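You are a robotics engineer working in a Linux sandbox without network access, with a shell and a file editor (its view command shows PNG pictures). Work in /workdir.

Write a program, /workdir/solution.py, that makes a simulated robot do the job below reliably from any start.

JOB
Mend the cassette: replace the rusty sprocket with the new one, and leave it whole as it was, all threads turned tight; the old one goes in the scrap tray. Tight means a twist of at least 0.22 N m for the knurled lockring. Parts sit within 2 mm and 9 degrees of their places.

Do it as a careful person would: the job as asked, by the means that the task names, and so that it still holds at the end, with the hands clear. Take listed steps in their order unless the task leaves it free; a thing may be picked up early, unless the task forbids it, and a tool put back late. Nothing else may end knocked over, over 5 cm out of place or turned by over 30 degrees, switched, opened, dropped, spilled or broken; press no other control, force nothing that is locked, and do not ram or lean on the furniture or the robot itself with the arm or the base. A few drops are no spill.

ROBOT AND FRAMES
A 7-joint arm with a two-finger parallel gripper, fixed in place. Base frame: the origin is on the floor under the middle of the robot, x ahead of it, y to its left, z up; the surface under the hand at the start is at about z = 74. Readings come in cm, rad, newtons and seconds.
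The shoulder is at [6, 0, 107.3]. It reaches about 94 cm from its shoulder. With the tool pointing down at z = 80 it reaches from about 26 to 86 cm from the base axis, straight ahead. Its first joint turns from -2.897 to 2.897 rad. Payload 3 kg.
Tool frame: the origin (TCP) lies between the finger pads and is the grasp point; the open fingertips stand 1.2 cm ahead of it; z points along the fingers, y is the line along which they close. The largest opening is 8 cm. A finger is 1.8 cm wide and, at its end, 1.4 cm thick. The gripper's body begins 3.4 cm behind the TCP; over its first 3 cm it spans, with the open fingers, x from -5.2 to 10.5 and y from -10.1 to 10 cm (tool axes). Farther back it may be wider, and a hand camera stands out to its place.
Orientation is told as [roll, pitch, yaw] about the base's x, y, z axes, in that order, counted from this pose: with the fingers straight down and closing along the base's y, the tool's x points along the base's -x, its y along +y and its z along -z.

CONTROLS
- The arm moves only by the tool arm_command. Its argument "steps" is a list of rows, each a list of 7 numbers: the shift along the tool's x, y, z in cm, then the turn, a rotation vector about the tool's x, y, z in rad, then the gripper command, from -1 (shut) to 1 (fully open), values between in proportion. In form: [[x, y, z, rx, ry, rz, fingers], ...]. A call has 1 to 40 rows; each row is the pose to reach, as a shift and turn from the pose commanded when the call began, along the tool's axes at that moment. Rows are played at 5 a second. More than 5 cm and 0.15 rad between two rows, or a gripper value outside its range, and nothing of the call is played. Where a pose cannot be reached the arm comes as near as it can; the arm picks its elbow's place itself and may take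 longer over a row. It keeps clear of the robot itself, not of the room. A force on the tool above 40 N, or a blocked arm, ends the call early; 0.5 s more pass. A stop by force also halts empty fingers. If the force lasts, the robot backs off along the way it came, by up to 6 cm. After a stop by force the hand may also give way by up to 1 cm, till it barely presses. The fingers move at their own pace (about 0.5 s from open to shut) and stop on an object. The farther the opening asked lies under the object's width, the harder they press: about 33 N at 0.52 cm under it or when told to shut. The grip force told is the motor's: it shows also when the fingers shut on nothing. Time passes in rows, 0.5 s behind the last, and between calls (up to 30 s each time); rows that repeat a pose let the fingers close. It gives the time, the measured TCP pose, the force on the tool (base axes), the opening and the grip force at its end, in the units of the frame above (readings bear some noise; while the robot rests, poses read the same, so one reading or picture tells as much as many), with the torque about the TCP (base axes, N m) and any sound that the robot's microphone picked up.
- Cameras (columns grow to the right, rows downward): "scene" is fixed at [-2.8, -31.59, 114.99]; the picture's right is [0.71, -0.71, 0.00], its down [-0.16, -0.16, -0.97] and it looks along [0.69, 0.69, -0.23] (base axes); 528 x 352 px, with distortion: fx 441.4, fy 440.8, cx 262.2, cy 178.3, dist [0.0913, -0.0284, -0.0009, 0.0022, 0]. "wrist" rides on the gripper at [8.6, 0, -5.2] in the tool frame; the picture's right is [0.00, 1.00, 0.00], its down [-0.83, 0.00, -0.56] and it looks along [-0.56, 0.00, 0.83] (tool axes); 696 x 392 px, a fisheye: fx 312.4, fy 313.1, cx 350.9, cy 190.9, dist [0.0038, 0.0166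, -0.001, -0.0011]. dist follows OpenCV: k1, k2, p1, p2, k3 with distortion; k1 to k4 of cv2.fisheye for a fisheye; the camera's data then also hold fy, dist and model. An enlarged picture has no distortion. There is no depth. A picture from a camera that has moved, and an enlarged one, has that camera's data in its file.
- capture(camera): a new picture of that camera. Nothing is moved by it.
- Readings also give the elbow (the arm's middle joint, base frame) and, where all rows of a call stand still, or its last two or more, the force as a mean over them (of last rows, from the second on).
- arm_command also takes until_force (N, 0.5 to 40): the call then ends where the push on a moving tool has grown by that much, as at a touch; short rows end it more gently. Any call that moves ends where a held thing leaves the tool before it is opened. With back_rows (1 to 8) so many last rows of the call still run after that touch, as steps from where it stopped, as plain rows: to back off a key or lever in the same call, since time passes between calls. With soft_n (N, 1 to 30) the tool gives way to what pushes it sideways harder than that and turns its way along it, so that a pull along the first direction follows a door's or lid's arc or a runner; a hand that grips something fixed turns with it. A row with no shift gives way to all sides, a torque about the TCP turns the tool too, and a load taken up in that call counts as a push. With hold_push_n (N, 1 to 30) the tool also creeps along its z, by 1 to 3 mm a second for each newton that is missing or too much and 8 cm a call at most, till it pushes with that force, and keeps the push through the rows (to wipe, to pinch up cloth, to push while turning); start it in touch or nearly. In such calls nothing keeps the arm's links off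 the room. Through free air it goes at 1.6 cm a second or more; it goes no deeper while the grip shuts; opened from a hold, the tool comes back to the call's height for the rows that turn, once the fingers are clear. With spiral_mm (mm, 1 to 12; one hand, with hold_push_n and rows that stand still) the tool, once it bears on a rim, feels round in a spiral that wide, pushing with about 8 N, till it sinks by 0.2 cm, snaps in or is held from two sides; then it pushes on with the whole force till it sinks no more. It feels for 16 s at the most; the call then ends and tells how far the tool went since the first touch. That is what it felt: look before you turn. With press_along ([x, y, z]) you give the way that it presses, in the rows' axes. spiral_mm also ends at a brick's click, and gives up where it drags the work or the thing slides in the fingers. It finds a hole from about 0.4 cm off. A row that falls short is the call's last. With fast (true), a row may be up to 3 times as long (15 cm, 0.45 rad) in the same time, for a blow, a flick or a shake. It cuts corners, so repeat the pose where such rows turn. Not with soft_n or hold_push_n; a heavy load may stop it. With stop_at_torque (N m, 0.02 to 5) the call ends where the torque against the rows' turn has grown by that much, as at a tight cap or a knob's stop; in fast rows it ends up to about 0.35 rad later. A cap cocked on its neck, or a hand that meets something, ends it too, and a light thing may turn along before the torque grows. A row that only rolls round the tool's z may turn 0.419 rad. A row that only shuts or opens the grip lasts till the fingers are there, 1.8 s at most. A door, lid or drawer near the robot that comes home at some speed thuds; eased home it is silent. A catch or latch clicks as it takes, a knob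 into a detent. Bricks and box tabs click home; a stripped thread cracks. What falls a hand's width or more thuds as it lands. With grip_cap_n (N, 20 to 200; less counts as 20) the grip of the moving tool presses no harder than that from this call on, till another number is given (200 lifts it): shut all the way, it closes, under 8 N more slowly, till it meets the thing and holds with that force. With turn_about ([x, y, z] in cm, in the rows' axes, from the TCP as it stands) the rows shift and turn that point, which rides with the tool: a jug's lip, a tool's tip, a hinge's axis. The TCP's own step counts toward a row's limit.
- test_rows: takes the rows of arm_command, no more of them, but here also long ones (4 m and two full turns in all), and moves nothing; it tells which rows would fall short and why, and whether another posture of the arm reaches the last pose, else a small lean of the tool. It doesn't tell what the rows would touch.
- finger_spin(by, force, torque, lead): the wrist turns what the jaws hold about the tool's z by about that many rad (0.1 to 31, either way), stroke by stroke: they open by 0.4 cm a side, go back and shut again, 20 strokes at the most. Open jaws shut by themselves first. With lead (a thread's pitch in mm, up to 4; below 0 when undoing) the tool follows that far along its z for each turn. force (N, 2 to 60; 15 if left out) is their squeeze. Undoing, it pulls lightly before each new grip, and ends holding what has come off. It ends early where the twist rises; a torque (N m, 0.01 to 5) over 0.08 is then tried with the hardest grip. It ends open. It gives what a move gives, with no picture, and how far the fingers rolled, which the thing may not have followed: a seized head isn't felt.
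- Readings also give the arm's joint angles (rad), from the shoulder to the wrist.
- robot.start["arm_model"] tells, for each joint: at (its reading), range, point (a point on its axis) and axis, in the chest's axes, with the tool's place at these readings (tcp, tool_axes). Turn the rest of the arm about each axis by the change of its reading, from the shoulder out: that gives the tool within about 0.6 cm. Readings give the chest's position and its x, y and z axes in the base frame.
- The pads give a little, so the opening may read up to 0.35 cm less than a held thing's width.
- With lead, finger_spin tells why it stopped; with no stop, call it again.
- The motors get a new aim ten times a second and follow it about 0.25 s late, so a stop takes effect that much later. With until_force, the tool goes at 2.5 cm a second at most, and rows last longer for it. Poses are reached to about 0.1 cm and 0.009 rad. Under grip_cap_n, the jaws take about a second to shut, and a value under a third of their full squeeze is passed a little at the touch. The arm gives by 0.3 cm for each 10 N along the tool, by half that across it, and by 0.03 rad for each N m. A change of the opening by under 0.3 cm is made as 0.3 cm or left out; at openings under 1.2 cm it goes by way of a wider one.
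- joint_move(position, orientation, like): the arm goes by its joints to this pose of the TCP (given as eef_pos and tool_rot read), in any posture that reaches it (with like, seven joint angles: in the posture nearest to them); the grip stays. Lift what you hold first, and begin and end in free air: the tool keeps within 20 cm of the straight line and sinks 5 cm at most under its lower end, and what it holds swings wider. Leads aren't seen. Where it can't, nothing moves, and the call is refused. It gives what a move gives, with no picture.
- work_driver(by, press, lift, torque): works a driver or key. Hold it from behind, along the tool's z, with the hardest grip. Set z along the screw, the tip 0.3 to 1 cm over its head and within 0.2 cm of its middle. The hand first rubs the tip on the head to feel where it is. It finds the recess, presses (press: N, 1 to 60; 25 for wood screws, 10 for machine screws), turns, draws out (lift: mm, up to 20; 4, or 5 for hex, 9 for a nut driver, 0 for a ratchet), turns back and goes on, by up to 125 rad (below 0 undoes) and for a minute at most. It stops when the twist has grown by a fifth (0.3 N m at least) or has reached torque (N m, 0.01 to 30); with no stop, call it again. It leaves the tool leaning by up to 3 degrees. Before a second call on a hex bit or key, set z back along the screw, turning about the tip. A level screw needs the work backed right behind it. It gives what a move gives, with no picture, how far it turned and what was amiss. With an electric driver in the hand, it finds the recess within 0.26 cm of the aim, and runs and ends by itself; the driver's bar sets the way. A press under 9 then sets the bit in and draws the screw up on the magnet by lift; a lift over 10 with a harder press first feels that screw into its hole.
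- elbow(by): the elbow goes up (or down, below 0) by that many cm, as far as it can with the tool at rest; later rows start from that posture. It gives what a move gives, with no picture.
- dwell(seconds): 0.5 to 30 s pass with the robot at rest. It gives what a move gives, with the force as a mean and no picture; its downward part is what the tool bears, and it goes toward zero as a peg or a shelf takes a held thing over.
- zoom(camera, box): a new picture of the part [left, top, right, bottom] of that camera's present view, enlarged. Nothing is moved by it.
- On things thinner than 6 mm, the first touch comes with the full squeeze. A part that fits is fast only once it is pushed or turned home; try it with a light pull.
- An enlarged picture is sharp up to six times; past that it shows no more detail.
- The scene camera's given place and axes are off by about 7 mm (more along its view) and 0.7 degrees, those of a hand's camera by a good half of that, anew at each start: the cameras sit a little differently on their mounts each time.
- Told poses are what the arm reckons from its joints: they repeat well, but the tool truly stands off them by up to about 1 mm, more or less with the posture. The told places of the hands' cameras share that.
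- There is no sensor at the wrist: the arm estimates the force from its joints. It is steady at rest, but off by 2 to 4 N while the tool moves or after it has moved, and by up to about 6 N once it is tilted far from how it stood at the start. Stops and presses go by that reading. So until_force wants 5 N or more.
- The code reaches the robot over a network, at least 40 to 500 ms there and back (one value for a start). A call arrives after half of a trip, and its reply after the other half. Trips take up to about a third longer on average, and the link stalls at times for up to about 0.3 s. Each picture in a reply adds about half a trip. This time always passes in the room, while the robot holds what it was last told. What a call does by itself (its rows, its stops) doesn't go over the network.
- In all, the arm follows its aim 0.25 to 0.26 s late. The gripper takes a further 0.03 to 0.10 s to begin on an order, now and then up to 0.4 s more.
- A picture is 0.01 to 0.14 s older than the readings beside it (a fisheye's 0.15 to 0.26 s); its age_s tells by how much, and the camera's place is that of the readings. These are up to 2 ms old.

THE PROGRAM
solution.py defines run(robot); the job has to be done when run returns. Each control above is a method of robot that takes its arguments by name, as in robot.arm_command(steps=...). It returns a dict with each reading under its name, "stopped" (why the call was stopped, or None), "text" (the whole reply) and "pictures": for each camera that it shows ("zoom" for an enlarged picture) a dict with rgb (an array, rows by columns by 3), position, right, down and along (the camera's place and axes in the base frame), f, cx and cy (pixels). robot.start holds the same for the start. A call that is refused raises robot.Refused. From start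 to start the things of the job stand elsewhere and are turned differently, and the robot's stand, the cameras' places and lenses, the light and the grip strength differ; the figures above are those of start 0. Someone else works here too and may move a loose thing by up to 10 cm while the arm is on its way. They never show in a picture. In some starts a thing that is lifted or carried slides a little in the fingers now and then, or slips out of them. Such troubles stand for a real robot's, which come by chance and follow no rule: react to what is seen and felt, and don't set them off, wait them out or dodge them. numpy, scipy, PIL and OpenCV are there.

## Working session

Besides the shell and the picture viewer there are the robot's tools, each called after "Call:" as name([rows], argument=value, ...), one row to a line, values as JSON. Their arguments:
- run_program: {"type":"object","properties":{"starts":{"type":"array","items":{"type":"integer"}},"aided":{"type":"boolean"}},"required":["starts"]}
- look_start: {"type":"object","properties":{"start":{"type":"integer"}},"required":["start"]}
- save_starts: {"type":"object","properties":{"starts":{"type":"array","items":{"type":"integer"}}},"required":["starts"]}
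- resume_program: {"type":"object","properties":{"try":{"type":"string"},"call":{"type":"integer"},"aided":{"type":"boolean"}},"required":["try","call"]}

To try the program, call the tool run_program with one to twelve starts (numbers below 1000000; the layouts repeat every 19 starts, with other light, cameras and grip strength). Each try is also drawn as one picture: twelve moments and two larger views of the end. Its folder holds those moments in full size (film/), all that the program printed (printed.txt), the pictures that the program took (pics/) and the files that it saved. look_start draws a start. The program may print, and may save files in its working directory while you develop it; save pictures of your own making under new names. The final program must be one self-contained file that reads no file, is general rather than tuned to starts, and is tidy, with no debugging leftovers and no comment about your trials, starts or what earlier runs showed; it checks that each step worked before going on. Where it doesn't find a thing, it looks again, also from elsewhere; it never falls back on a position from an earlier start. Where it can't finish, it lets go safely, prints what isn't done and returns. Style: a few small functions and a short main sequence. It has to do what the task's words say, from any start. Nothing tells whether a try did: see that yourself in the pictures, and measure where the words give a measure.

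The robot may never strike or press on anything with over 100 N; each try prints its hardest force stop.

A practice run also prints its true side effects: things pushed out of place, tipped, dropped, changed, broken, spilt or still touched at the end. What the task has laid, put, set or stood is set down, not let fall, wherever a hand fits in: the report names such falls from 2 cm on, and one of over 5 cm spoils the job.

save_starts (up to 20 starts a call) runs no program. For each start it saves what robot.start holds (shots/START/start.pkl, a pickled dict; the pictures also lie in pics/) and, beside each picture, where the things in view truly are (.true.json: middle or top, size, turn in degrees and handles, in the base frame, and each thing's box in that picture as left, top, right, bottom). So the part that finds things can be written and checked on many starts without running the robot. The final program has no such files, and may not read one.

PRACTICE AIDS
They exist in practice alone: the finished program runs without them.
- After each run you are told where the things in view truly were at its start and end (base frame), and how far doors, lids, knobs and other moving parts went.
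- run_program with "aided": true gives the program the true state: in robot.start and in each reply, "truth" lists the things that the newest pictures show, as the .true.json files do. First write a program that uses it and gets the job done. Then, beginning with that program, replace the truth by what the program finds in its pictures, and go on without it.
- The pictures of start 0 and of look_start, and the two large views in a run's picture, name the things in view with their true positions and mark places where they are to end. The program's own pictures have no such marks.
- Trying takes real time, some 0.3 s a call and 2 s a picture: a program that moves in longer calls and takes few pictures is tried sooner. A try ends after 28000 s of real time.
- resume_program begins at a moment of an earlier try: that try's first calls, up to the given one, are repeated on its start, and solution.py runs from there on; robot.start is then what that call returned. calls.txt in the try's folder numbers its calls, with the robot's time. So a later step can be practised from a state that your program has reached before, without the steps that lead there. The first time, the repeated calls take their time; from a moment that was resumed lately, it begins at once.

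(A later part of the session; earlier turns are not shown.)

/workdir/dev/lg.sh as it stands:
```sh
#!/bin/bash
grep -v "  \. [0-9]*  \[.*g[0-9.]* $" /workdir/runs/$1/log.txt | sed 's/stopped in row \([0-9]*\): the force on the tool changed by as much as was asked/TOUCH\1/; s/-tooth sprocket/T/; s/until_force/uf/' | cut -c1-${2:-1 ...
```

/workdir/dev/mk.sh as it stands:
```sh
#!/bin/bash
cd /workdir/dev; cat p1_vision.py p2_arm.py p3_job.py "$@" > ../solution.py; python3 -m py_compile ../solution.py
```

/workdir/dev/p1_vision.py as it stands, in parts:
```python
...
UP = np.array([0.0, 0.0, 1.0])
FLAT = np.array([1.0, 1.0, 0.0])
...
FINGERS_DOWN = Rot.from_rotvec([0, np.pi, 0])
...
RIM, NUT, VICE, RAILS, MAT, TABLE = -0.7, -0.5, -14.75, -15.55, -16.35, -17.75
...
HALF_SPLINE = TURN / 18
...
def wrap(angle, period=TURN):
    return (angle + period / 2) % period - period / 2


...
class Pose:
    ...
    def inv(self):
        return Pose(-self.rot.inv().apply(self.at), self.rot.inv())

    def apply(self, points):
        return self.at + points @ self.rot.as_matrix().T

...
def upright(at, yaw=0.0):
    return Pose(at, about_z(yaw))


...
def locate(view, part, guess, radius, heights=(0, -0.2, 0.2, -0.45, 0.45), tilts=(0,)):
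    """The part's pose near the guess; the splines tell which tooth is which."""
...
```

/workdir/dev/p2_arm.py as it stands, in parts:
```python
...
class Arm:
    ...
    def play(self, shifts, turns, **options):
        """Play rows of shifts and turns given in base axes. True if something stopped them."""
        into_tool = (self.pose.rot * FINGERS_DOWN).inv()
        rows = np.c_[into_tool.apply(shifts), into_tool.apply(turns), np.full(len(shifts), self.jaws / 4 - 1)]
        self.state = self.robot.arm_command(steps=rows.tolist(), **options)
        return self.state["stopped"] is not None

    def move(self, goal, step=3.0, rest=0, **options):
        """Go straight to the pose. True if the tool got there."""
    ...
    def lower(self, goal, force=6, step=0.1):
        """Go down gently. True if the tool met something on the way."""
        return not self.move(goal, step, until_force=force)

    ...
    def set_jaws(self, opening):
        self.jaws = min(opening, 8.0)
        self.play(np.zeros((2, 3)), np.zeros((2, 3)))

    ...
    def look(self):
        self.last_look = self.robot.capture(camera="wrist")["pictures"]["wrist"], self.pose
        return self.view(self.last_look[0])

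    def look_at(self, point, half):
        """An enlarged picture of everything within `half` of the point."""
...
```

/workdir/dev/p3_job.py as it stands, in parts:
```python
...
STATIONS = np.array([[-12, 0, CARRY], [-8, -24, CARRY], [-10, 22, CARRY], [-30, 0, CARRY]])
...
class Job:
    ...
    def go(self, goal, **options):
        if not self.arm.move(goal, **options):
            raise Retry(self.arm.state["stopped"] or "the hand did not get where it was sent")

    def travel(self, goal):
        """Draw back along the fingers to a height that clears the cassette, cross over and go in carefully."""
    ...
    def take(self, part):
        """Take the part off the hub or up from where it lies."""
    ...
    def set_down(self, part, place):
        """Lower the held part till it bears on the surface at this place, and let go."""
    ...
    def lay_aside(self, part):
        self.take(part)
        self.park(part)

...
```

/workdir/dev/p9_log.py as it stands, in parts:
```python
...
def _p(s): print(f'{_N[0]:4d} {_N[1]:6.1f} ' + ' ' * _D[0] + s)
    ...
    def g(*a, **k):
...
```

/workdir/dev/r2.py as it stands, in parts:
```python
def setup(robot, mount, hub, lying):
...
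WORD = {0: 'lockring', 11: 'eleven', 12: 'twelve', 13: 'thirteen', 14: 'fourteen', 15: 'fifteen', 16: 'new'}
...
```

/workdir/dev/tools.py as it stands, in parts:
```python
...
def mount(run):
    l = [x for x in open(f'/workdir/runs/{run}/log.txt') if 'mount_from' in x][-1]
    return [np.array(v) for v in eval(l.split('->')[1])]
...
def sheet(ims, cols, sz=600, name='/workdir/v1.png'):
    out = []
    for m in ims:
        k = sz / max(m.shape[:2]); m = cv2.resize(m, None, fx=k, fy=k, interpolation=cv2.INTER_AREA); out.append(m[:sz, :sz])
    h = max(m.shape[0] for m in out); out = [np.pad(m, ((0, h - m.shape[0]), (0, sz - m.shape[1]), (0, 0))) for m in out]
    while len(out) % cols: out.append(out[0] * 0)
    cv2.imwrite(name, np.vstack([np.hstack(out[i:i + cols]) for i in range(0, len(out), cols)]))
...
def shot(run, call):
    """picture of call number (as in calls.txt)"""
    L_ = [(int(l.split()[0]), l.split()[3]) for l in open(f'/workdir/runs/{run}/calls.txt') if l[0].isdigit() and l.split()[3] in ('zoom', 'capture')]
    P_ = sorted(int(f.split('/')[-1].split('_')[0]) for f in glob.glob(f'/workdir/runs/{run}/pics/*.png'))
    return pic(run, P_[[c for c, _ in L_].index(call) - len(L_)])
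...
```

```bash
cd /workdir/dev; ./lg.sh 018_start1 185 | sed -n '/slide_on new/,/slide_on 15T/p' | grep -v "locate ->.*s0\.[0-4]" | sed 's/ sprocket//; s/\[-\?0\.00[0-9]*, -\?0\.00[0-9]*, /[/' | head -120
```

```text
 149  367.2 slide_on new
 151  371.0  match -> <[69.59, 14.98, 77.46] y-89.4 t0.0 s0.75>
 151  371.0  match -> <[70.5, 14.49, 76.66] y-89.4 t0.0 s0.84>
 151  371.0  match -> <[71.41, 13.9, 75.86] y-89.4 t0.0 s0.85>
 151  371.0  match -> <[72.92, 12.92, 74.46] y-89.4 t0.0 s0.63>
 151  371.0  see_lying new <[71.41, 13.9, 75.86] y-89.4 t0.0 s0.85>
 153  381.3      . 28 {'uf': 12} [71.4, 13.86, 83.14] [0.187] F[-0.4, 0.6, 0.5] Tz-0.01 op7.2 g0.2 
 154  381.3   locate -> <[70.57, 14.43, 76.66] y-89.8 t0.2 s0.82>
 154  381.3   locate -> <[70.54, 14.42, 76.76] y-89.7 t1.0 s0.60>
 154  381.3  grip new <[70.57, 14.43, 76.66] y-89.8 t0.2 s0.82>
 157  393.4      . 36 {'uf': 12} [70.57, 14.54, 78.98] [0.873] F[-2.3, 0.5, -0.5] Tz0.06 op7.62 g0.0 
 158  395.0      . 5 {'uf': 8} [70.58, 14.32, 77.52] [0.873] F[-1.2, 0.4, -0.6] Tz0.17 op7.62 g0.0 
 161  397.9  grip -> <[70.57, 14.43, 77.49] y50.2 t0.2 s0.00>
 162  400.1     . 7  [70.54, 14.47, 95.73] [-0.002, 0.0, 0.881] F[-3.2, 0.6, -0.2] Tz-0.14 op0.0 g24.1 heard: thud | stopped in row 7: the held thing left the tool
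 162  400.1  !! Retry in slide_on: stopped in row 7: the held thing left the tool; the commanded pose is now the measured one
slide_on, new: stopped in row 7: the held thing left the tool; the commanded pose is now the measured one
 162  400.1 empty_hand new
 164  403.0 slide_on new
 164  403.0  see_lying new <[70.54, 14.47, 75.86] y-89.5 t0.0 s0.00>
 166  410.9      . 28 {'uf': 12} [70.55, 14.5, 83.22] [0.0, 0.001, 0.185] F[-2.0, -0.9, -0.1] Tz-0.05 op7.22 g0.1 
 167  410.9      # new ([66.7, 17.2, 75.9], -84.0, 7)
 172  431.6  match -> <[65.36, 17.94, 77.46] y-84.9 t0.0 s0.60>
 172  431.6  match -> <[66.17, 17.45, 76.66] y-84.9 t0.0 s0.60>
 172  431.6  match -> <[66.87, 17.05, 75.86] y-84.9 t0.0 s0.53>
 172  431.6  match -> <[60.56, 17.88, 74.46] y-89.4 t0.0 s0.39>
 172  431.6  see_lying new <[66.17, 17.45, 76.66] y-84.9 t0.0 s0.60>
 174  441.0      . 26 {'uf': 12} [66.19, 17.4, 83.95] [0.957] F[-0.6, 1.1, 1.3] Tz0.01 op7.22 g0.1 
 175  441.0   locate -> <[66.68, 17.15, 76.11] y-83.3 t6.9 s0.75>
 175  441.0   locate -> <[66.65, 17.12, 76.23] y-83.3 t6.6 s0.65>
 175  441.0  grip new <[66.68, 17.15, 76.11] y-83.3 t6.9 s0.75>
 178  454.4      . 37 {'uf': 12} [66.37, 16.98, 79.76] [-0.075, 0.002, 2.389] F[-3.7, -1.3, 3.0] Tz-0.03 op7.62 g0.0 TOUCH35
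 178  454.4   !! Retry in grip: TOUCH35; the commanded pose now lies on the row's line, as far along as the tool got
slide_on, new: TOUCH35; the commanded pose now lies on the row's line, as far along as the tool got
 178  454.4 empty_hand new
 180  456.8 slide_on new
 180  456.8  see_lying new <[66.68, 17.15, 76.11] y-83.3 t6.9 s0.75>
 183  467.1      . 27 {'uf': 12} [65.78, 17.24, 83.37] [-0.103, -0.063, 0.997] F[-2.6, 0.1, 0.1] Tz0.01 op8.0 g0.0 
 184  467.1   locate -> <[66.69, 17.18, 76.11] y-83.4 t6.7 s0.78>
 184  467.1   locate -> <[66.66, 17.15, 76.18] y-82.8 t6.5 s0.63>
 184  467.1  grip new <[66.69, 17.18, 76.11] y-83.4 t6.7 s0.78>
 185  471.6      . 12 {'uf': 12} [66.37, 17.16, 78.43] [-0.101, -0.063, 0.997] F[-0.4, 0.7, 0.2] Tz0.07 op7.6 g0.0 
 186  473.6      . 6 {'uf': 8} [66.64, 17.17, 77.46] [-0.099, -0.063, 0.986] F[-0.6, 0.1, 2.6] Tz0.05 op7.58 g0.0 TOUCH6
 186  473.6   !! Retry in grip: the fingers met something beside the new
slide_on, new: the fingers met something beside the new sprocket
 186  473.6 empty_hand new
 188  475.8 slide_on new
 188  475.8  see_lying new <[66.69, 17.18, 76.11] y-83.4 t6.7 s0.78>
 191  485.1      . 28 {'uf': 12} [65.84, 17.21, 83.4] [-0.117, -0.023, 1.339] F[-1.9, 0.2, 0.6] Tz-0.06 op8.0 g0.0 
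 192  485.1      # fifteen tooth ([59.3, 18.9, 75.6], -10.0, 0)
 192  485.1   locate -> <[66.68, 17.22, 76.11] y-83.4 t6.7 s0.84>
 192  485.1   locate -> <[66.65, 17.17, 76.22] y-83.4 t6.9 s0.63>
 192  485.1  grip new <[66.68, 17.22, 76.11] y-83.4 t6.7 s0.84>
 195  497.5      . 37 {'uf': 12} [66.27, 17.33, 78.45] [-0.103, 0.052, 2.031] F[-1.0, 1.0, 1.4] Tz-0.09 op7.58 g0.1 
 196  499.3      . 6 {'uf': 8} [66.6, 17.38, 77.18] [-0.098, 0.06, 2.033] F[-2.5, 3.6, 5.1] Tz-0.09 op7.56 g0.0 
 201  503.5      . 2  [66.51, 17.22, 77.09] [-0.092, 0.052, 2.028] F[-2.5, -0.6, 4.1] Tz-0.1 op7.14 g0.1 stops so far: 1, the hardest at 48 N | stopped in row 1: the force on the tool p
 202  504.5      . 2  [66.54, 17.24, 77.09] [-0.091, 0.052, 2.03] F[-1.4, 1.2, 3.4] Tz-0.08 op7.5 g0.1 stops so far: 1, the hardest at 48 N
 203  505.9      . 4  [66.1, 17.25, 80.02] [-0.092, 0.052, 2.028] F[-1.7, 0.2, -1.2] Tz-0.16 op7.52 g0.0 stops so far: 1, the hardest at 48 N
 203  505.9   !! Retry in grip: the fingers missed the new
slide_on, new: the fingers missed the new sprocket
 203  505.9 empty_hand new
 204  506.9     . 2  [66.1, 17.26, 80.03] [-0.092, 0.052, 2.03] F[-1.7, 0.2, -0.9] Tz-0.17 op7.92 g0.1 stops so far: 1, the hardest at 48 N
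 205  508.2     . 3  [65.84, 17.33, 83.02] [-0.092, 0.052, 2.03] F[-2.6, 1.8, -0.7] Tz-0.06 op7.92 g0.1 stops so far: 1, the hardest at 48 N
 205  508.2 slide_on new
 205  508.2  see_lying new <[66.68, 17.22, 76.11] y-83.4 t6.7 s0.84>
 206  509.8      . 5  [64.47, 17.28, 95.76] [-0.092, 0.052, 2.028] F[0.1, -0.5, -0.3] Tz-0.07 op7.92 g0.0 stops so far: 1, the hardest at 48 N
 207  511.5      . 5  [64.38, 17.39, 95.75] [-0.117, -0.021, 1.341] F[-1.2, 1.0, -0.6] Tz-0.07 op7.92 g0.1 stops so far: 1, the hardest at 48 N
 208  517.5      . 27 {'uf': 12} [65.79, 17.27, 83.29] [-0.115, -0.021, 1.346] F[-1.9, 1.0, 0.1] Tz-0.03 op7.92 g0.0 stops so far: 1, the hardest at 48 N
 209  517.5      # new ([66.8, 16.9, 75.9], -84.0, 7)
 209  517.5      # rusty ([57.5, 7.2, 76.0], -99.0, 0)
 209  517.5      # scrap tray ([57.5, 7.1, 76.8], -90.0, 0)
 209  517.5   locate -> <[66.75, 16.97, 76.07] y-83.4 t6.8 s0.84>
 209  517.5   locate -> <[66.72, 16.93, 76.19] y-83.4 t6.9 s0.62>
 209  517.5  grip new <[66.75, 16.97, 76.07] y-83.4 t6.8 s0.84>
 210  520.1      . 5  [64.32, 17.36, 95.77] [-0.115, -0.021, 1.346] F[-1.0, -1.5, -0.9] Tz0.01 op7.64 g0.0 stops so far: 1, the hardest at 48 N
 211  521.3      . 3  [64.49, 17.07, 95.77] [-0.117, 0.023, 1.686] F[-1.9, 0.0, 1.0] Tz0.12 op7.64 g0.0 stops so far: 1, the hardest at 48 N
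 212  529.5      . 38 {'uf': 12} [66.46, 17.04, 78.37] [-0.117, 0.023, 1.683] F[-1.2, -0.1, 0.2] Tz-0.07 op7.64 g0.0 stops so far: 1, the hardest at 48 N
 213  531.4      . 5 {'uf': 8} [66.6, 17.02, 77.43] [-0.11, 0.014, 1.686] F[-2.2, 0.0, 2.4] Tz-0.17 op7.62 g0.0 stops so far: 1, the hardest at 48 N | TOUCH5
 213  531.4   !! Retry in grip: the fingers met something beside the new
slide_on, new: the fingers met something beside the new sprocket
 213  531.4 empty_hand new
 214  532.4     . 2  [66.63, 17.02, 77.46] [-0.114, 0.014, 1.684] F[-1.6, 0.1, 2.5] Tz-0.07 op8.0 g0.1 stops so far: 1, the hardest at 48 N
 215  533.6     . 3  [66.2, 17.02, 80.3] [-0.118, 0.014, 1.684] F[-0.8, 1.1, -1.9] Tz-0.02 op8.0 g0.1 stops so far: 1, the hardest at 48 N
 215  533.6 slide_on new
 215  533.6  see_lying new <[66.75, 16.97, 76.07] y-83.4 t6.8 s0.84>
 216  535.5      . 6  [64.31, 16.98, 95.77] [-0.118, 0.014, 1.684] F[-1.7, -0.7, -0.3] Tz0.02 op8.0 g0.0 stops so far: 1, the hardest at 48 N
 217  536.7      . 3  [64.43, 17.14, 95.76] [-0.115, -0.023, 1.333] F[0.4, -0.5, -0.3] Tz-0.06 op8.0 g0.1 stops so far: 1, the hardest at 48 N
 218  543.0      . 28 {'uf': 12} [65.97, 17.02, 83.35] [-0.115, -0.023, 1.337] F[-0.7, 0.2, -0.2] Tz0.05 op8.0 g0.0 stops so far: 1, the hardest at 48 N
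 219  543.0      # fifteen tooth ([59.1, 18.9, 75.6], -10.0, 0)
 219  543.0   locate -> <[66.76, 16.97, 76.11] y-83.5 t6.8 s0.84>
 219  543.0   locate -> <[66.73, 16.92, 76.23] y-83.6 t7.1 s0.63>
 219  543.0  grip new <[66.76, 16.97, 76.11] y-83.5 t6.8 s0.84>
 220  545.7      . 5  [64.43, 17.12, 95.75] [-0.121, -0.019, 1.342] F[-2.0, -2.5, -1.2] Tz-0.02 op7.6 g0.0 stops so far: 1, the hardest at 48 N
 221  548.5      . 11  [70.58, 14.41, 95.72] [-0.044, -0.241, 2.749] F[-2.6, 1.6, 0.2] Tz-0.14 op7.6 g0.1 stops so far: 1, the hardest at 48 N
 222  556.8      . 38 {'uf': 12} [67.05, 16.77, 78.54] [-0.044, -0.239, 2.745] F[-0.4, 0.4, 1.0] Tz0.03 op7.6 g0.1 stops so far: 1, the hardest at 48 N
 223  558.4      . 5 {'uf': 8} [66.74, 16.99, 77.1] [-0.04, -0.232, 2.745] F[-0.7, 0.1, 1.7] Tz0.06 op7.6 g0.1 stops so far: 1, the hardest at 48 N
 224  559.6      . 2  [66.75, 16.99, 77.12] [-0.04, -0.232, 2.745] F[-0.6, 0.0, 1.6] Tz0.06 op6.5 g30.4 stops so far: 1, the hardest at 48 N
 224  559.6  grip -> <[66.73, 16.94, 77.12] y157.3 t13.8 s0.00>
 225  561.7     . 7  [70.52, 14.5, 95.78] [-0.04, -0.232, 2.743] F[-1.2, -0.1, -0.1] Tz-0.23 op6.5 g30.7 stops so far: 1, the hardest at 48 N
 226  564.1     . 9  [64.58, 31.37, 98.75] [-0.004, 0.0, 2.632] F[-3.3, 1.2, 0.3] Tz0.03 op6.5 g31.1 stops so far: 1, the hardest at 48 N
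 227  564.1      # new ([64.9, 31.1, 97.3], -91.0, 24)
 227  564.1  see_hub -> <[64.59, 31.43, 91.74] y0.3 t0.0 s0.75>
 228  564.1   !! Retry in see_held: the new does not sit well in the fingers
slide_on, new: the new sprocket does not sit well in the fingers
 228  564.1 empty_hand new
 228  564.1  park new
 229  572.6      . 21  [52.57, 31.41, 95.75] [0.002] F[-0.7, 2.6, -0.7] Tz0.04 op6.5 g30.4 stops so far: 1, the hardest at 48 N
 230  572.6      # new ([52.2, 31.4, 94.3], 118.0, 24)
 231  575.8      . 11  [56.45, 7.45, 95.56] [-0.005] F[0.3, -0.1, -1.1] Tz0.05 op6.5 g31.5 stops so far: 1, the hardest at 48 N
 232  575.8      # new ([56.0, 7.4, 94.1], 117.0, 24)
 233  579.5      . 14  [54.62, -4.6, 95.76] [1.567] F[-1.6, 0.0, -0.6] Tz0.02 op6.5 g30.8 stops so far: 1, the hardest at 48 N
 234  579.5      # new ([54.6, -5.0, 94.3], -152.0, 24)
 234  579.5      # towel ([76.7, -32.0, 76.1], None, None)
 234  579.5   set_down new <[54.59, -3.77, 75.39] y90.0 t0.0 s0.00>
 235  580.5       . 1  [54.6, -3.52, 95.73] [1.576] F[-2.1, -0.7, -1.0] Tz0.02 op6.5 g30.9 stops so far: 1, the hardest at 48 N
 236  588.6       . 37 {'uf': 12} [54.59, -3.46, 78.65] [1.568] F[-1.1, 1.0, 0.8] Tz0.02 op6.5 g30.8 stops so far: 1, the hardest at 48 N
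 237  592.6       . 27 {'uf': 5} [54.62, -3.52, 77.26] [1.568] F[-3.0, 1.4, 0.7] Tz-0.03 op6.5 g31.3 stops so far: 1, the hardest at 48 N | TOUCH17
 238  593.9       . 2  [54.63, -3.52, 77.27] [1.568] F[-2.2, 1.3, 0.7] Tz-0.11 op7.18 g0.1 stops so far: 1, the hardest at 48 N
 239  595.3       . 4  [54.54, -3.48, 80.3] [1.568] F[-2.4, -1.2, -1.5] Tz0.01 op7.18 g0.1 stops so far: 1, the hardest at 48 N
 239  595.3 slide_on new
 239  595.3  see_lying new <[54.59, -3.77, 75.86] y-151.5 t0.0 s0.00>
```

```bash
cd /workdir/dev; cat > lg.sh <<'E'
#!/bin/bash
sed 's/stops so far: [0-9]*, the hardest at [0-9]* N *|* *//' /workdir/runs/$1/log.txt | grep -v "  \. [0-9]*  \[.*g[0-9.]* $" | grep -v "locate ->.*s0\.[0-4]" | sed 's/stopped in row \([0-9]*\): the force on the tool changed by as much as was asked/TOUCH\1/; s/-tooth sprocket/T/; s/until_force/uf/; s/ sprocket//; s/\[-\?0\.0\(0[0-9]\)\?, -\?0\.0\(0[0-9]\)\?, /[/' | cut -c1-${2:-190}
E
n=$(grep -n "stops so far" ../runs/018_start4/log.txt | head -1 | cut -d: -f1); sed -n "$((n-8)),$((n+3))p" ../runs/018_start4/log.txt | cut -c1-260; echo; ./lg.sh 018_start4 150 | sed -n '/slide_on 14T/,/slide_on 13T/p' | grep -v "uf'" | head -30; echo ======; ./lg.sh 018_start6 150 | sed -n '/scrap rusty/,/slide_on new/p' | grep -v "uf'\|spot_tray" | head -30;  ./lg.sh 018_start6 150 | sed -n '/slide_on 13T/,/slide_on 12T/p' | grep "#\|!!" 
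```

```text
 173  430.4      . 27 {'until_force': 12} [59.52, 13.88, 83.37] [-0.001, 0.001, 0.52] F[-0.7, -1.1, -1.6] Tz0.15 op4.1 g0.2 
 174  430.4      # new sprocket ([64.5, 26.5, 88.4], -89.0, 0)
 174  430.4   locate -> <[59.52, 13.85, 76.01] y-10.1 t0.0 s0.94>
 174  430.4  grip 15-tooth sprocket <[59.52, 13.85, 76.01] y-10.1 t0.0 s0.94>
 175  434.0      . 13 {'until_force': 12} [59.52, 13.82, 78.36] [-0.002, -0.007, 0.52] F[-1.8, -0.9, -0.2] Tz0.1 op7.2 g0.0 
 176  435.8      . 6 {'until_force': 8} [59.62, 14.04, 77.15] [-0.012, 0.002, 0.524] F[-1.1, 4.1, 4.8] Tz0.24 op7.15 g0.1 
 177  436.6      . 1  [59.62, 13.97, 77.06] [-0.012, -0.002, 0.527] F[0.2, 5.6, 8.1] Tz0.34 op7.15 g0.1 
 178  437.5      . 1  [59.64, 13.99, 77.09] [-0.002, -0.006, 0.524] F[0.3, 8.7, 11.6] Tz0.39 op7.1 g0.1 
 179  438.6      . 1  [59.39, 13.75, 76.75] [-0.005, 0.003, 0.525] F[-2.8, 1.1, 0.4] Tz0.01 op7.2 g0.0 stops so far: 1, the hardest at 56 N | stopped in row 1: the force on the tool passed its limit at 56 N (the readings are from after the stop)
 180  439.4      . 1  [59.56, 13.85, 76.81] [0.0, 0.005, 0.517] F[-2.6, 0.6, -2.8] Tz-0.01 op7.2 g0.0 stops so far: 1, the hardest at 56 N
 181  440.7      . 2  [59.57, 13.85, 76.82] [-0.002, 0.005, 0.517] F[-2.6, 0.6, -2.6] Tz-0.02 op6.12 g38.3 stops so far: 1, the hardest at 56 N
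 181  440.7  grip -> <[59.52, 13.85, 76.84] y29.9 t0.0 s0.00>

 197  469.4 slide_on 14T
 197  469.4  see_lying 14T <[52.41, 43.22, 76.01] y-100.0 t0.0 s0.00>
 200  477.7      # fifteen tooth ([64.6, 26.5, 88.9], -89.0, 0)
 200  477.7   locate -> <[52.33, 43.21, 76.0] y-100.2 t0.1 s0.99>
 200  477.7  grip 14T <[52.33, 43.21, 76.0] y-100.2 t0.1 s0.99>
 203  484.1  grip -> <[52.33, 43.21, 76.83] y-0.2 t0.1 s0.00>
 206  488.7      # fourteen tooth ([64.6, 26.4, 97.6], -90.0, 0)
 206  488.7  see_hub -> <[64.6, 26.41, 91.89] y-0.4 t0.0 s0.73>
 207  488.7   !! Retry in see_held: the 14T does not sit well in the fingers
slide_on, 14T: the 14-tooth does not sit well in the fingers
 207  488.7 empty_hand 14T
 207  488.7  park 14T
 209  494.0      # fourteen tooth ([52.5, 26.4, 94.7], -99.0, 0)
 211  496.5      # fourteen tooth ([52.7, 43.7, 94.6], -100.0, 0)
 211  496.5   set_down 14T <[52.4, 43.21, 75.54] y0.0 t0.0 s0.00>
 216  510.9 slide_on 14T
 216  510.9  see_lying 14T <[52.4, 43.21, 76.01] y-100.0 t0.0 s0.00>
 218  513.6      # fourteen tooth ([52.3, 43.3, 75.6], -100.0, 0)
 218  513.6   locate -> <[52.42, 43.26, 75.99] y-99.7 t0.1 s0.99>
 218  513.6  grip 14T <[52.42, 43.26, 75.99] y-99.7 t0.1 s0.99>
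 225  524.0  grip -> <[52.42, 43.26, 76.82] y0.3 t0.1 s0.00>
 228  528.5      # fourteen tooth ([64.6, 26.5, 97.7], -89.0, 0)
 228  528.5  see_hub -> <[64.64, 26.41, 91.89] y-0.2 t0.0 s0.72>
 229  528.5   locate -> <[64.68, 26.48, 98.08] y-89.4 t0.4 s0.76>
 229  528.5  see_held -> <[-0.01, 0.03, -0.86] y-100.0 t0.3 s0.00>
 231  532.4      # fourteen tooth ([64.5, 26.5, 91.6], -90.0, 0)
 231  532.4   locate -> <[64.59, 26.44, 91.94] y-89.8 t0.2 s0.81>
 231  532.4  see_held -> <[-0.06, 0.01, -0.84] y-100.0 t0.2 s0.00>
 241  550.7  touch -> 89.73
 241  550.7 slide_on 13T
======
 125  343.8 scrap rusty
 128  349.3      # fifteen tooth ([59.4, 18.8, 75.6], -10.0, 0)
 128  349.3  see_hub -> <[64.52, 31.35, 91.68] y0.2 t0.0 s0.80>
 128  349.3  grip rusty <[64.52, 31.35, 88.6] y-89.6 t0.0 s0.00>
 132  358.3  grip -> <[64.52, 31.35, 89.43] y10.4 t0.0 s0.00>
 133  360.6  !! Retry in scrap: stopped in row 7: the held thing left the tool; the commanded pose is now the measured one
scrap, rusty: stopped in row 7: the held thing left the tool; the commanded pose is now the measured one
 133  360.6 empty_hand rusty
 135  363.4 scrap rusty
 135  363.4  in_tray rusty
 135  363.4   find_tray 
 137  366.4   find_tray -> <[57.57, 7.35, 75.73] y0.0 t0.0 s0.00>
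 138  366.4  in_tray -> False
 138  366.4  see_lying rusty <[64.44, 31.37, 90.14] y-89.5 t0.0 s0.00>
 140  371.0   locate -> <[64.58, 31.4, 88.51] y-88.8 t0.1 s0.71>
 140  371.0   locate -> <[64.59, 31.41, 88.42] y-89.1 t1.3 s0.57>
 140  371.0  grip rusty <[64.58, 31.4, 88.51] y-88.8 t0.1 s0.71>
 144  380.6  grip -> <[64.58, 31.4, 89.34] y-8.8 t0.1 s0.00>
 145  385.0  find_tray 
 147  388.0      # rusty ([56.5, 7.5, 94.7], -81.0, 0)
 147  388.0  find_tray -> <[57.57, 7.35, 75.73] y0.0 t0.0 s0.00>
 148  388.0   locate -> <[56.45, 7.42, 94.88] y-80.3 t0.1 s0.80>
 148  388.0  see_held -> <[0.03, 0.01, -0.8] y-80.2 t0.2 s0.00>
 148  388.0  set_down rusty <[57.57, 7.35, 75.73] y0.0 t0.0 s0.00>
 153  404.1  in_tray rusty
 153  404.1   find_tray 
 156  407.4       # rusty ([57.7, 7.4, 76.0], -81.0, 0)
 156  407.4   find_tray -> <[57.57, 7.35, 75.73] y0.0 t0.0 s0.00>
 157  407.4   locate -> <[57.7, 7.35, 76.1] y-80.4 t1.2 s0.84>
 157  407.4  in_tray -> True
 236  602.6      # fourteen tooth ([64.6, 31.5, 89.4], -89.0, 0)
 242  614.2      # thirteen tooth ([64.6, 31.5, 97.7], -90.0, 0)
 243  614.2   !! Retry in see_held: the 13T does not sit well in the fingers
 245  619.7      # thirteen tooth ([52.6, 31.5, 94.6], -100.0, 0)
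 247  621.9      # thirteen tooth ([52.2, 40.0, 94.8], -100.0, 0)
 253  638.6      # thirteen tooth ([52.2, 40.0, 75.6], -100.0, 0)
 259  650.2      # thirteen tooth ([64.6, 31.4, 97.8], -90.0, 1)
 262  654.4      # thirteen tooth ([64.5, 31.5, 91.6], -89.0, 0)
```

```bash
cd /workdir/dev; grep -n "^ 20[4-7] " ../runs/018_start4/log.txt | cut -c1-150; grep -n "^ 24[1-3] " ../runs/018_start6/log.txt | cut -c1-150; cat > t7.py <<'E'
from tools import *
ims=[]
for run,c in (('018_start4',207),('018_start6',243),('018_start4',229)):
    p=shot(run,c); print(p['rgb'].shape, p.get('age_s')); ims.append(p['rgb'][...,::-1])
sheet(ims,3,560)
E
python3 t7.py
```

```text
303: 204  486.1     . 7  [52.3, 43.19, 95.96] [-0.002, 0.003, -0.005] F[-3.1, -1.4, -0.8] Tz-0.11 op5.71 g38.1 stops so far: 1, the hardest at 56 N
304: 205  488.7     . 10  [64.68, 26.39, 98.79] [-0.002, 0.002, 0.175] F[-0.5, -1.3, -0.9] Tz0.0 op5.71 g37.9 stops so far: 1, the hardest at 56 N
305: 206  488.7      # fourteen tooth sprocket ([64.6, 26.4, 97.6], -90.0, 0)
306: 206  488.7  see_hub -> <[64.6, 26.41, 91.89] y-0.4 t0.0 s0.73>
307: 207  488.7   locate -> <[64.53, 26.4, 97.99] y-89.8 t1.7 s0.44>
308: 207  488.7   !! Retry in see_held: the 14-tooth sprocket does not sit well in the fingers
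310: 207  488.7 empty_hand 14-tooth sprocket
311: 207  488.7  park 14-tooth sprocket
365: 241  614.2     . 8  [64.59, 31.4, 98.71] [0.0, -0.003, 0.181] F[-1.0, -0.3, -0.1] Tz-0.16 op5.32 g36.6 
366: 242  614.2      # thirteen tooth sprocket ([64.6, 31.5, 97.7], -90.0, 0)
367: 242  614.2  see_hub -> <[64.57, 31.37, 91.68] y-0.1 t0.0 s0.75>
368: 243  614.2   locate -> <[64.45, 31.36, 97.91] y-89.7 t1.4 s0.46>
369: 243  614.2   !! Retry in see_held: the 13-tooth sprocket does not sit well in the fingers
371: 243  614.2 empty_hand 13-tooth sprocket
372: 243  614.2  park 13-tooth sprocket
(696, 696, 3) 0.166
(696, 696, 3) 0.224
(696, 696, 3) 0.154
```

View /workdir/v1.png

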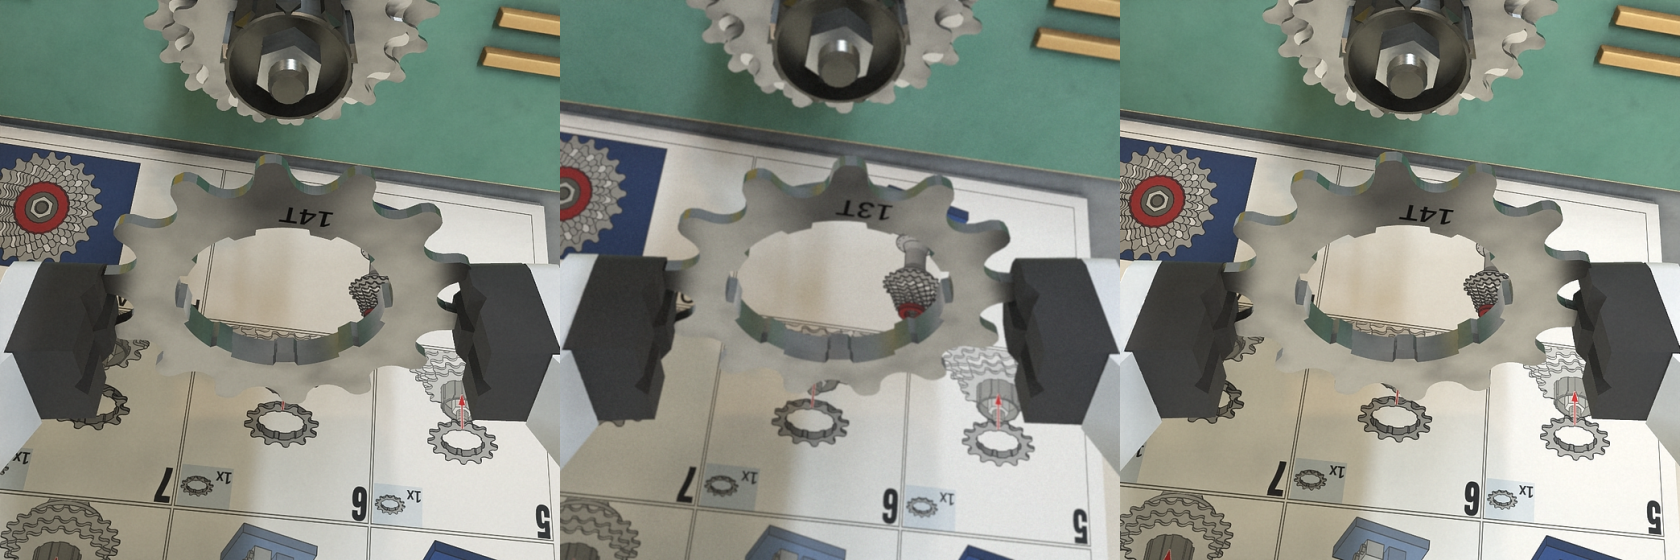

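```bash
cd /workdir/dev; grep "mount_from\|lay_aside\|set_down\|scrap rusty" ../runs/018_start5/log.txt | cut -c1-150 | head -20; cat > r3.py <<'E'


def true_pose(robot, part):
    t = [t for t in robot.capture(camera='wrist')['truth'] if WORD[part.teeth] in t['name']]
    return t and (t[0]['centre'], t[0]['yaw'], t[0]['tilt'])


def flip(robot, job, part, floor, alpha=0.75, beta=0.5, push=8):
    arm = job.arm
    c, yaw, tilt = true_pose(robot, part)
    job.travel(upright(np.array([c[0], c[1], floor + 8])))
    h = part.height if tilt < 90 else part.height - (0.275 if part.teeth else 0.45)
    pose = locate(arm.look_at(np.array(c), 5), part, upright(np.array([c[0], c[1], floor + h])), 1)
    pose = upright(pose.at * FLAT + UP * (floor + h), wrap(pose.yaw, HALF_SPLINE))
    hand = pose * Pose(np.array([-0.0, 0, -h]), Rot.from_rotvec([0, alpha, 0])) * upright(np.array([-0.8, 0, 1.2]))
    arm.jaws = part.width + 0.9
    job.go(hand + UP * 1.5)
    arm.lower(hand + UP * -0.6, force=5)
    _p(f'RES touch at {arm.pose.at[2] - hand.at[2]:.2f}')
    arm.set_jaws(0)
    hand = arm.pose
    grasp = hand.inv() * pose
    r = part.width / 2
    th = alpha + beta
    up = Pose(pose.at + UP * (r + 0.5), pose.rot * Rot.from_rotvec([0, -th, 0])) * grasp.inv()
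    job.go(hand + UP * (r + 1), step=1)
    _p(f"RES lifted {true_pose(robot, part)} op {arm.state['opening']}")
    job.go(up, step=1)
    arm.lower(up + UP * -2, force=5)
    _p(f"RES stood {true_pose(robot, part)} op {arm.state['opening']}")
    down = (arm.pose.rot * FINGERS_DOWN).inv().apply(-UP)
    t = np.linspace(0, 1, 16)[1:, None]
    arm.play(t * pose.rot.apply([-0.8 * r, 0, 0]), 0 * t * UP, hold_push_n=push, press_along=down.tolist())
    _p(f"RES dragged {true_pose(robot, part)} op {arm.state['opening']} F {arm.state['wrist_force']}")
    robot.capture(camera='scene')
    arm.set_jaws(part.width + 0.9)
    job.go(arm.pose + UP * 6, step=1)
    _p(f"RES end {true_pose(robot, part)}")


def run(robot):
    job = setup(robot, MOUNT, HUB, [])
    part = job.parts[3]; part.mounted = False
    c = true_pose(robot, part)[0]
    part.pose = upright(np.array(c) + UP * 0.24)
    job.take(part)
    floor = job.hub.at[2] + TABLE
    job.set_down(part, upright(np.array([42, 12, floor])))
    for i in range(3):
        try: flip(robot, job, part, floor)
        except Retry as e: _p(f'RES {e}'); job.arm.set_jaws(8); job.arm.move(job.arm.pose + UP * 6)
E
python3 - <<'E'
from tools import *
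m=mount('018_start5'); open('r4.py','w').write(f'\nMOUNT={m[0].tolist()}\nHUB={m[1].tolist()}\n')
E
./mk.sh r2.py r4.py r3.py p9_log.py
```

```text
  18   30.9  mount_from -> ([-0.0363, -0.26738, 0.15611, -0.00334, 0.00168, -0.0025], [64.538, 31.428, 91.75], 0.012)
  22   39.4  mount_from -> ([-0.0363, -0.26738, 0.15611, -0.00334, 0.00168, -0.0025], [64.538, 31.428, 91.75], 0.012)
  22   39.4 lay_aside lockring
  35  151.4   set_down lockring <[51.34, 18.03, 75.4] y0.0 t0.0 s0.00>
  42  170.6 lay_aside 11-tooth sprocket
  52  185.1   set_down 11-tooth sprocket <[51.77, 25.04, 75.4] y0.0 t0.0 s0.00>
  56  199.8 lay_aside 12-tooth sprocket
  68  218.1   set_down 12-tooth sprocket <[51.96, 32.42, 75.4] y0.0 t0.0 s0.00>
  72  232.8 lay_aside 13-tooth sprocket
  84  252.8   set_down 13-tooth sprocket <[52.13, 40.23, 75.4] y0.0 t0.0 s0.00>
  88  267.6 lay_aside 14-tooth sprocket
 100  288.5   set_down 14-tooth sprocket <[52.35, 48.42, 75.4] y0.0 t0.0 s0.00>
 104  303.4 lay_aside 15-tooth sprocket
 116  327.1   set_down 15-tooth sprocket <[59.12, 18.83, 75.4] y90.0 t0.0 s0.00>
 121  342.8 scrap rusty sprocket
 132  364.5  set_down rusty sprocket <[57.59, 7.47, 75.8] y0.0 t0.0 s0.00>
 291  785.2 scrap rusty sprocket
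```

Call:
resume_program(try="018_start5", call=88, aided=true)

```text
start 5: the program ran to its end; ended at 341 s after 41 calls; force stops 0; side effects: none; picture: runs/023_start5/film.png
truly, at the start (base frame, cm): new sprocket middle [70.6, 14.4, 76.4], turned -90.0 degrees; fifteen tooth sprocket middle [64.6, 31.4, 88.9], turned -90.0 degrees; fourteen tooth sprocket middle [64.6, 31.4, 89.4], turned -90.0 degrees; thirteen tooth sprocket middle [64.6, 31.4, 89.8], turned -90.0 degrees; twelve tooth sprocket middle [64.6, 31.4, 90.3], turned -90.0 degrees; eleven tooth sprocket middle [64.6, 31.4, 90.8], turned -90.0 degrees; knurled lockring middle [64.6, 31.4, 91.2], turned -90.0 degrees; rusty sprocket middle [64.6, 31.4, 88.4], turned -90.0 degrees; scrap tray top [57.6, 7.4, 75.8], turned 90.0 degrees; scrap tray middle [57.6, 7.4, 76.8], turned -90.0 degrees
truly, at the end (base frame, cm): new sprocket middle [70.6, 14.4, 76.4], turned -90.0 degrees; fifteen tooth sprocket middle [64.6, 31.4, 88.9], turned -90.0 degrees; fourteen tooth sprocket middle [64.6, 31.4, 89.4], turned -90.0 degrees; thirteen tooth sprocket middle [42.2, 12.0, 74.2], turned -100.0 degrees; twelve tooth sprocket middle [52.0, 32.5, 75.6], turned -100.0 degrees; eleven tooth sprocket middle [51.8, 25.0, 75.6], turned -100.0 degrees; knurled lockring middle [51.3, 18.0, 76.0], turned 92.0 degrees; rusty sprocket middle [64.6, 31.4, 88.4], turned -90.0 degrees; scrap tray top [57.6, 7.4, 75.8], turned 90.0 degrees; scrap tray middle [57.6, 7.4, 76.8], turned -90.0 degrees; rear hub in its axle vice middle [64.6, 31.4, 83.7], turned -90.0 degrees; cassette work board middle [64.6, 31.4, 75.1], turned -90.0 degrees
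 [41, 340.8]
```

```bash
cd /workdir/dev; ./lg.sh 023_start5 200 | sed -n '/set_down/,$p' | grep -v "#" | head -50
```

```text
  10  281.4 set_down 13T <[42.0, 12.0, 74.0] y0.0 t0.0 s0.00>
  13  295.7     . 40 {'uf': 12} [42.14, 12.05, 75.95] [0.002] F[-0.4, -1.4, -0.6] Tz0.22 op5.33 g44.6 
  14  298.6     . 15 {'uf': 5} [42.02, 12.0, 75.23] [0.002] F[-0.4, -1.0, 0.6] Tz0.17 op5.33 g44.9 TOUCH11
  18  304.6    . 10 {'uf': 12} [42.07, 12.02, 82.02] [-0.005] F[-0.7, 0.2, -1.0] Tz-0.01 op6.01 g0.1 
  19  304.6 locate -> <[42.08, 12.03, 74.46] y-99.8 t0.1 s0.86>
  21  311.0    . 21 {'uf': 5} [42.32, 12.01, 75.59] [0.002, 0.744, 0.005] F[-0.9, -0.6, 0.6] Tz-0.07 op6.41 g0.1 TOUCH16
  21  311.0 RES touch at 0.17
  24  313.9 RES lifted ([42.0, 12.1, 78.0], -100.0, 0) op 5.29
  26  322.4    . 20 {'uf': 5} [41.13, 11.99, 77.29] [-0.004, -0.503, 0.004] F[0.6, -2.2, -1.3] Tz0.49 op5.29 g45.3 TOUCH14
  27  322.4 RES stood ([42.3, 12.0, 76.6], -93.0, 71) op 5.29
  28  326.5    . 15 {'hold_push_n': 8, 'press_along': [0.48205612492744876, 0.003504552007764164, 0.8761333292000462]} [38.98, 11.94, 77.3] [-0.005, -0.508, 0.002] F[3.6, -1.2, 7.2] Tz0.36 op5.29 g45.
  29  326.5 RES dragged ([40.2, 12.0, 76.6], -93.0, 72) op 5.29 F [3.6, -1.2, 7.2]
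  33  331.3 RES end ([42.2, 12.0, 74.2], -100.0, 0)
  35  334.9    . 5  [34.33, 12.04, 91.45] [-0.005, -0.506, 0.004] F[0.3, -1.7, -0.5] Tz0.33 op6.41 g0.1 out of reach, approached as far as the arm can: row 4 (row 4: joint 1, 5 at its end (1 is at the
  35  334.9 RES the hand did not get where it was sent
  37  337.2    . 3  [34.33, 12.04, 91.54] [-0.005, -0.506, 0.004] F[0.0, -0.7, -0.6] Tz0.31 op7.99 g0.1 out of reach, approached as far as the arm can: row 1 (row 1: joint 1, 5 at its end (1 is at the
  39  338.6    . 2  [34.33, 12.04, 91.53] [-0.005, -0.506, 0.004] F[-0.3, -0.8, -0.7] Tz0.31 op7.99 g0.0 out of reach, approached as far as the arm can: row 1 (row 1: joint 1, 5 at its end (1 is at th
  39  338.6 RES the hand did not get where it was sent
  41  340.8    . 3  [34.48, 12.06, 91.73] [-0.012, -0.499, 0.007] F[0.7, -1.9, -1.6] Tz0.31 op7.99 g0.0 out of reach, approached as far as the arm can: row 1 (row 1: joint 1, 5 at its end (1 is at the
```

```bash
cd /workdir/dev; python3 - <<'E'
s=open('r3.py').read()
a=s.index("    down = (arm.pose.rot"); b=s.index("def run")
s=s[:a]+'''    into = (arm.pose.rot * FINGERS_DOWN).inv()
    arm.jaws = min(8, part.width + 1.5)
    rows = [[*into.apply(pose.rot.apply([-3.5 * i, 0, 0.1])), 0, 0, 0, -1 if i < 3 else arm.jaws / 4 - 1] for i in range(1, 5)]
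    arm.state = robot.arm_command(steps=rows)
    job.go(arm.pose + UP * 6, step=1)
    _p(f"RES end {true_pose(robot, part)} from {c}")


def run(robot):
    job = setup(robot, MOUNT, HUB, [])
    for i in (3, 0, 7, 1):
        part = job.parts[i]; part.mounted = False
        job.travel(upright(job.hub.at + STATIONS[0]))
        c = true_pose(robot, part)[0]
        part.pose = upright(np.array(c) + UP * 0.24)
        job.take(part)
        floor = job.hub.at[2] + TABLE
        job.travel(upright(np.array([35, 35, floor + 24]), np.pi / 2)); job.arm.look()
        job.set_down(part, upright(np.array([35, 42, floor]), np.pi / 2))
        for i in range(2):
            try: flip(robot, job, part, floor)
            except Retry as e: _p(f'RES {e}'); job.arm.set_jaws(8); job.arm.move(job.arm.pose + UP * 6)
        part.pose = upright(np.array(true_pose(robot, part)[0]) + UP * 0.24)
        job.lay_aside(part)
'''
s=s.replace("upright(np.array([c[0], c[1], floor + 8]))","upright(np.array([c[0], c[1], floor + 8]), np.pi / 2)").replace("wrap(pose.yaw, HALF_SPLINE))","wrap(pose.yaw - np.pi / 2, HALF_SPLINE) + np.pi / 2)").replace("alpha=0.75, beta=0.5","alpha=0.78, beta=0.55")
s=s.replace("def true_pose(robot, part):\n    t = [t for t in robot.capture(camera='wrist')['truth'] if","def true_pose(robot, part):\n    t = [t for t in robot.capture(camera='wrist')['truth'] + robot.capture(camera='scene')['truth'] if")
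open('r3.py','w').write(s)
E
./mk.sh r2.py r4.py r3.py p9_log.py
```

```text
(no output)
```

Call:
resume_program(try="018_start5", call=88, aided=true)

```text
start 5: the program ran to its end; ended at 375 s after 61 calls; force stops 0; side effects: none; picture: runs/024_start5/film.png
truly, at the start (base frame, cm): new sprocket middle [70.6, 14.4, 76.4], turned -90.0 degrees; fifteen tooth sprocket middle [64.6, 31.4, 88.9], turned -90.0 degrees; fourteen tooth sprocket middle [64.6, 31.4, 89.4], turned -90.0 degrees; thirteen tooth sprocket middle [64.6, 31.4, 89.8], turned -90.0 degrees; twelve tooth sprocket middle [64.6, 31.4, 90.3], turned -90.0 degrees; eleven tooth sprocket middle [64.6, 31.4, 90.8], turned -90.0 degrees; knurled lockring middle [64.6, 31.4, 91.2], turned -90.0 degrees; rusty sprocket middle [64.6, 31.4, 88.4], turned -90.0 degrees; scrap tray top [57.6, 7.4, 75.8], turned 90.0 degrees; scrap tray middle [57.6, 7.4, 76.8], turned -90.0 degrees
truly, at the end (base frame, cm): new sprocket middle [70.6, 14.4, 76.4], turned -90.0 degrees; fifteen tooth sprocket middle [64.6, 31.4, 88.9], turned -90.0 degrees; fourteen tooth sprocket middle [64.6, 31.4, 89.4], turned -90.0 degrees; thirteen tooth sprocket middle [35.2, 34.3, 74.2], turned -8.0 degrees; twelve tooth sprocket middle [52.0, 32.5, 75.6], turned -100.0 degrees; eleven tooth sprocket middle [51.8, 25.0, 75.6], turned -100.0 degrees; knurled lockring middle [51.3, 18.0, 76.0], turned 92.0 degrees; rusty sprocket middle [64.6, 31.4, 88.4], turned -90.0 degrees; scrap tray top [57.6, 7.4, 75.8], turned 90.0 degrees; scrap tray middle [57.6, 7.4, 76.8], turned -90.0 degrees; rear hub in its axle vice middle [64.6, 31.4, 83.7], turned -90.0 degrees; cassette work board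 middle [64.6, 31.4, 75.1], turned -90.0 degrees
CRASH     self.go(end.raised((clear - end.at[2]) / end.axis[2]))
    ~~~~~~~^^^^^^^^^^^^^^^^^^^^^^^^^^^^^^^^^^^^^^^^^^^^^^^
  File "solution.py", line 480, in go
    raise Retry(self.arm.state["stopped"] or "the hand did not get where it was sent")
<run_path>.Retry: the hand did not get where it was sent

Traceback (most recent call last):
  File "solution.py", line 961, in run
    try: _run(_Rob(robot))
         ~~~~^^^^^^^^^^^^^
  File "solution.py", line 907, in run
    job.lay_aside(part)
    ~~~~~~~~~~~~~^^^^^^
  File "solution.py", line 925, in g
    try: r = f(*a, **k)
             ~^^^^^^^^^
  File "solution.py", line 726, in lay_aside
    self.take(part)
    ~~~~~~~~~^^^^^^
  File "solution.py", line 659, in take
    hand = self.grip(part, self.seat(part) if part.mounted else self.find(p [61, 375.1]
```

```bash
cd /workdir/dev; ./lg.sh 024_start5 170 | grep "RES\|locate\|!!\|reach\|Error" | head -60
```

```text
   9  281.5  locate -> <[52.11, 40.27, 75.87] y-100.8 t0.0 s0.98>
  24  314.5 locate -> <[34.93, 42.0, 74.46] y-9.9 t1.5 s0.67>
  26  321.6 RES touch at 0.07
  30  324.6 RES lifted ([35.0, 42.0, 78.0], -10.0, 1) op 5.29
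  34  331.7 RES stood ([35.0, 42.3, 76.6], -2.0, 75) op 5.29
  38  336.3 RES end ([35.0, 37.9, 74.2], -8.0, 0) from [35.0, 42.0, 74.2]
  44  349.2 locate -> <[34.94, 37.91, 74.46] y-7.8 t0.2 s0.69>
  46  356.3 RES touch at 0.06
  50  359.2 RES lifted ([35.0, 37.9, 78.0], -8.0, 0) op 5.29
  54  366.3 RES stood ([35.0, 38.2, 76.6], 0.0, 75) op 5.29
  58  371.4 RES end ([35.2, 34.3, 74.2], -8.0, 0) from [35.0, 37.9, 74.2]
  61  375.1      . 5  [35.82, 16.13, 94.74] [-0.007, -0.55, 1.606] F[-0.3, -0.7, -0.3] Tz-0.07 op6.98 g0.0 out of reach, approached as far as the arm can: row 5 (row 5: j
  61  375.1   !! Retry in see_lying: the hand did not get where it was sent
```

```bash
cd /workdir/dev; grep "^  3[0-6] " ../runs/024_start5/log.txt | grep -v "#" | cut -c1-260; grep "^  6[01] " ../runs/024_start5/log.txt | cut -c1-400 | head -4; python3 - <<'E'
from tools import *
sheet([shot('024_start5',c)['rgb'][...,::-1] for c in (15,34,37)],3,560)
E
```

```text
  30  324.6 RES lifted ([35.0, 42.0, 78.0], -10.0, 1) op 5.29
  31  328.0    . 10  [34.92, 41.13, 78.22] [0.007, -0.55, 1.571] F[0.4, -0.3, -1.0] Tz0.02 op5.29 g44.9 
  32  331.7    . 21 {'until_force': 5} [35.03, 41.11, 77.18] [0.002, -0.553, 1.574] F[-0.9, -1.7, -0.9] Tz0.19 op5.29 g44.5 stopped in row 15: the force on the tool changed by as much as was asked
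  34  331.7 RES stood ([35.0, 42.3, 76.6], -2.0, 75) op 5.29
  35  334.1    . 4  [35.0, 27.05, 77.27] [-0.005, -0.555, 1.574] F[-0.1, -0.5, -1.2] Tz0.15 op6.98 g0.1 
  36  336.3    . 7  [35.08, 27.08, 83.31] [-0.005, -0.551, 1.576] F[0.0, -2.4, -2.2] Tz0.13 op6.98 g0.0 
  60  371.4 lay_aside 13-tooth sprocket
  60  371.4  see_lying 13-tooth sprocket <[35.2, 34.3, 74.44] y0.0 t0.0 s0.00>
  61  375.1      . 5  [35.82, 16.13, 94.74] [-0.007, -0.55, 1.606] F[-0.3, -0.7, -0.3] Tz-0.07 op6.98 g0.0 out of reach, approached as far as the arm can: row 5 (row 5: joint 5, 6 at its end (1 is at the shoulder); short by 1.2 cm and 0.017 rad)
  61  375.1   !! Retry in see_lying: the hand did not get where it was sentTraceback (most recent call last):
  File "<stdin>", line 2, in <module>
  File "/workdir/dev/tools.py", line 26, in shot
    return pic(run, P_[[c for c, _ in L_].index(call) - len(L_)])
                       ~~~~~~~~~~~~~~~~~~~~~~~~^^^^^^
ValueError: 15 is not in list
```

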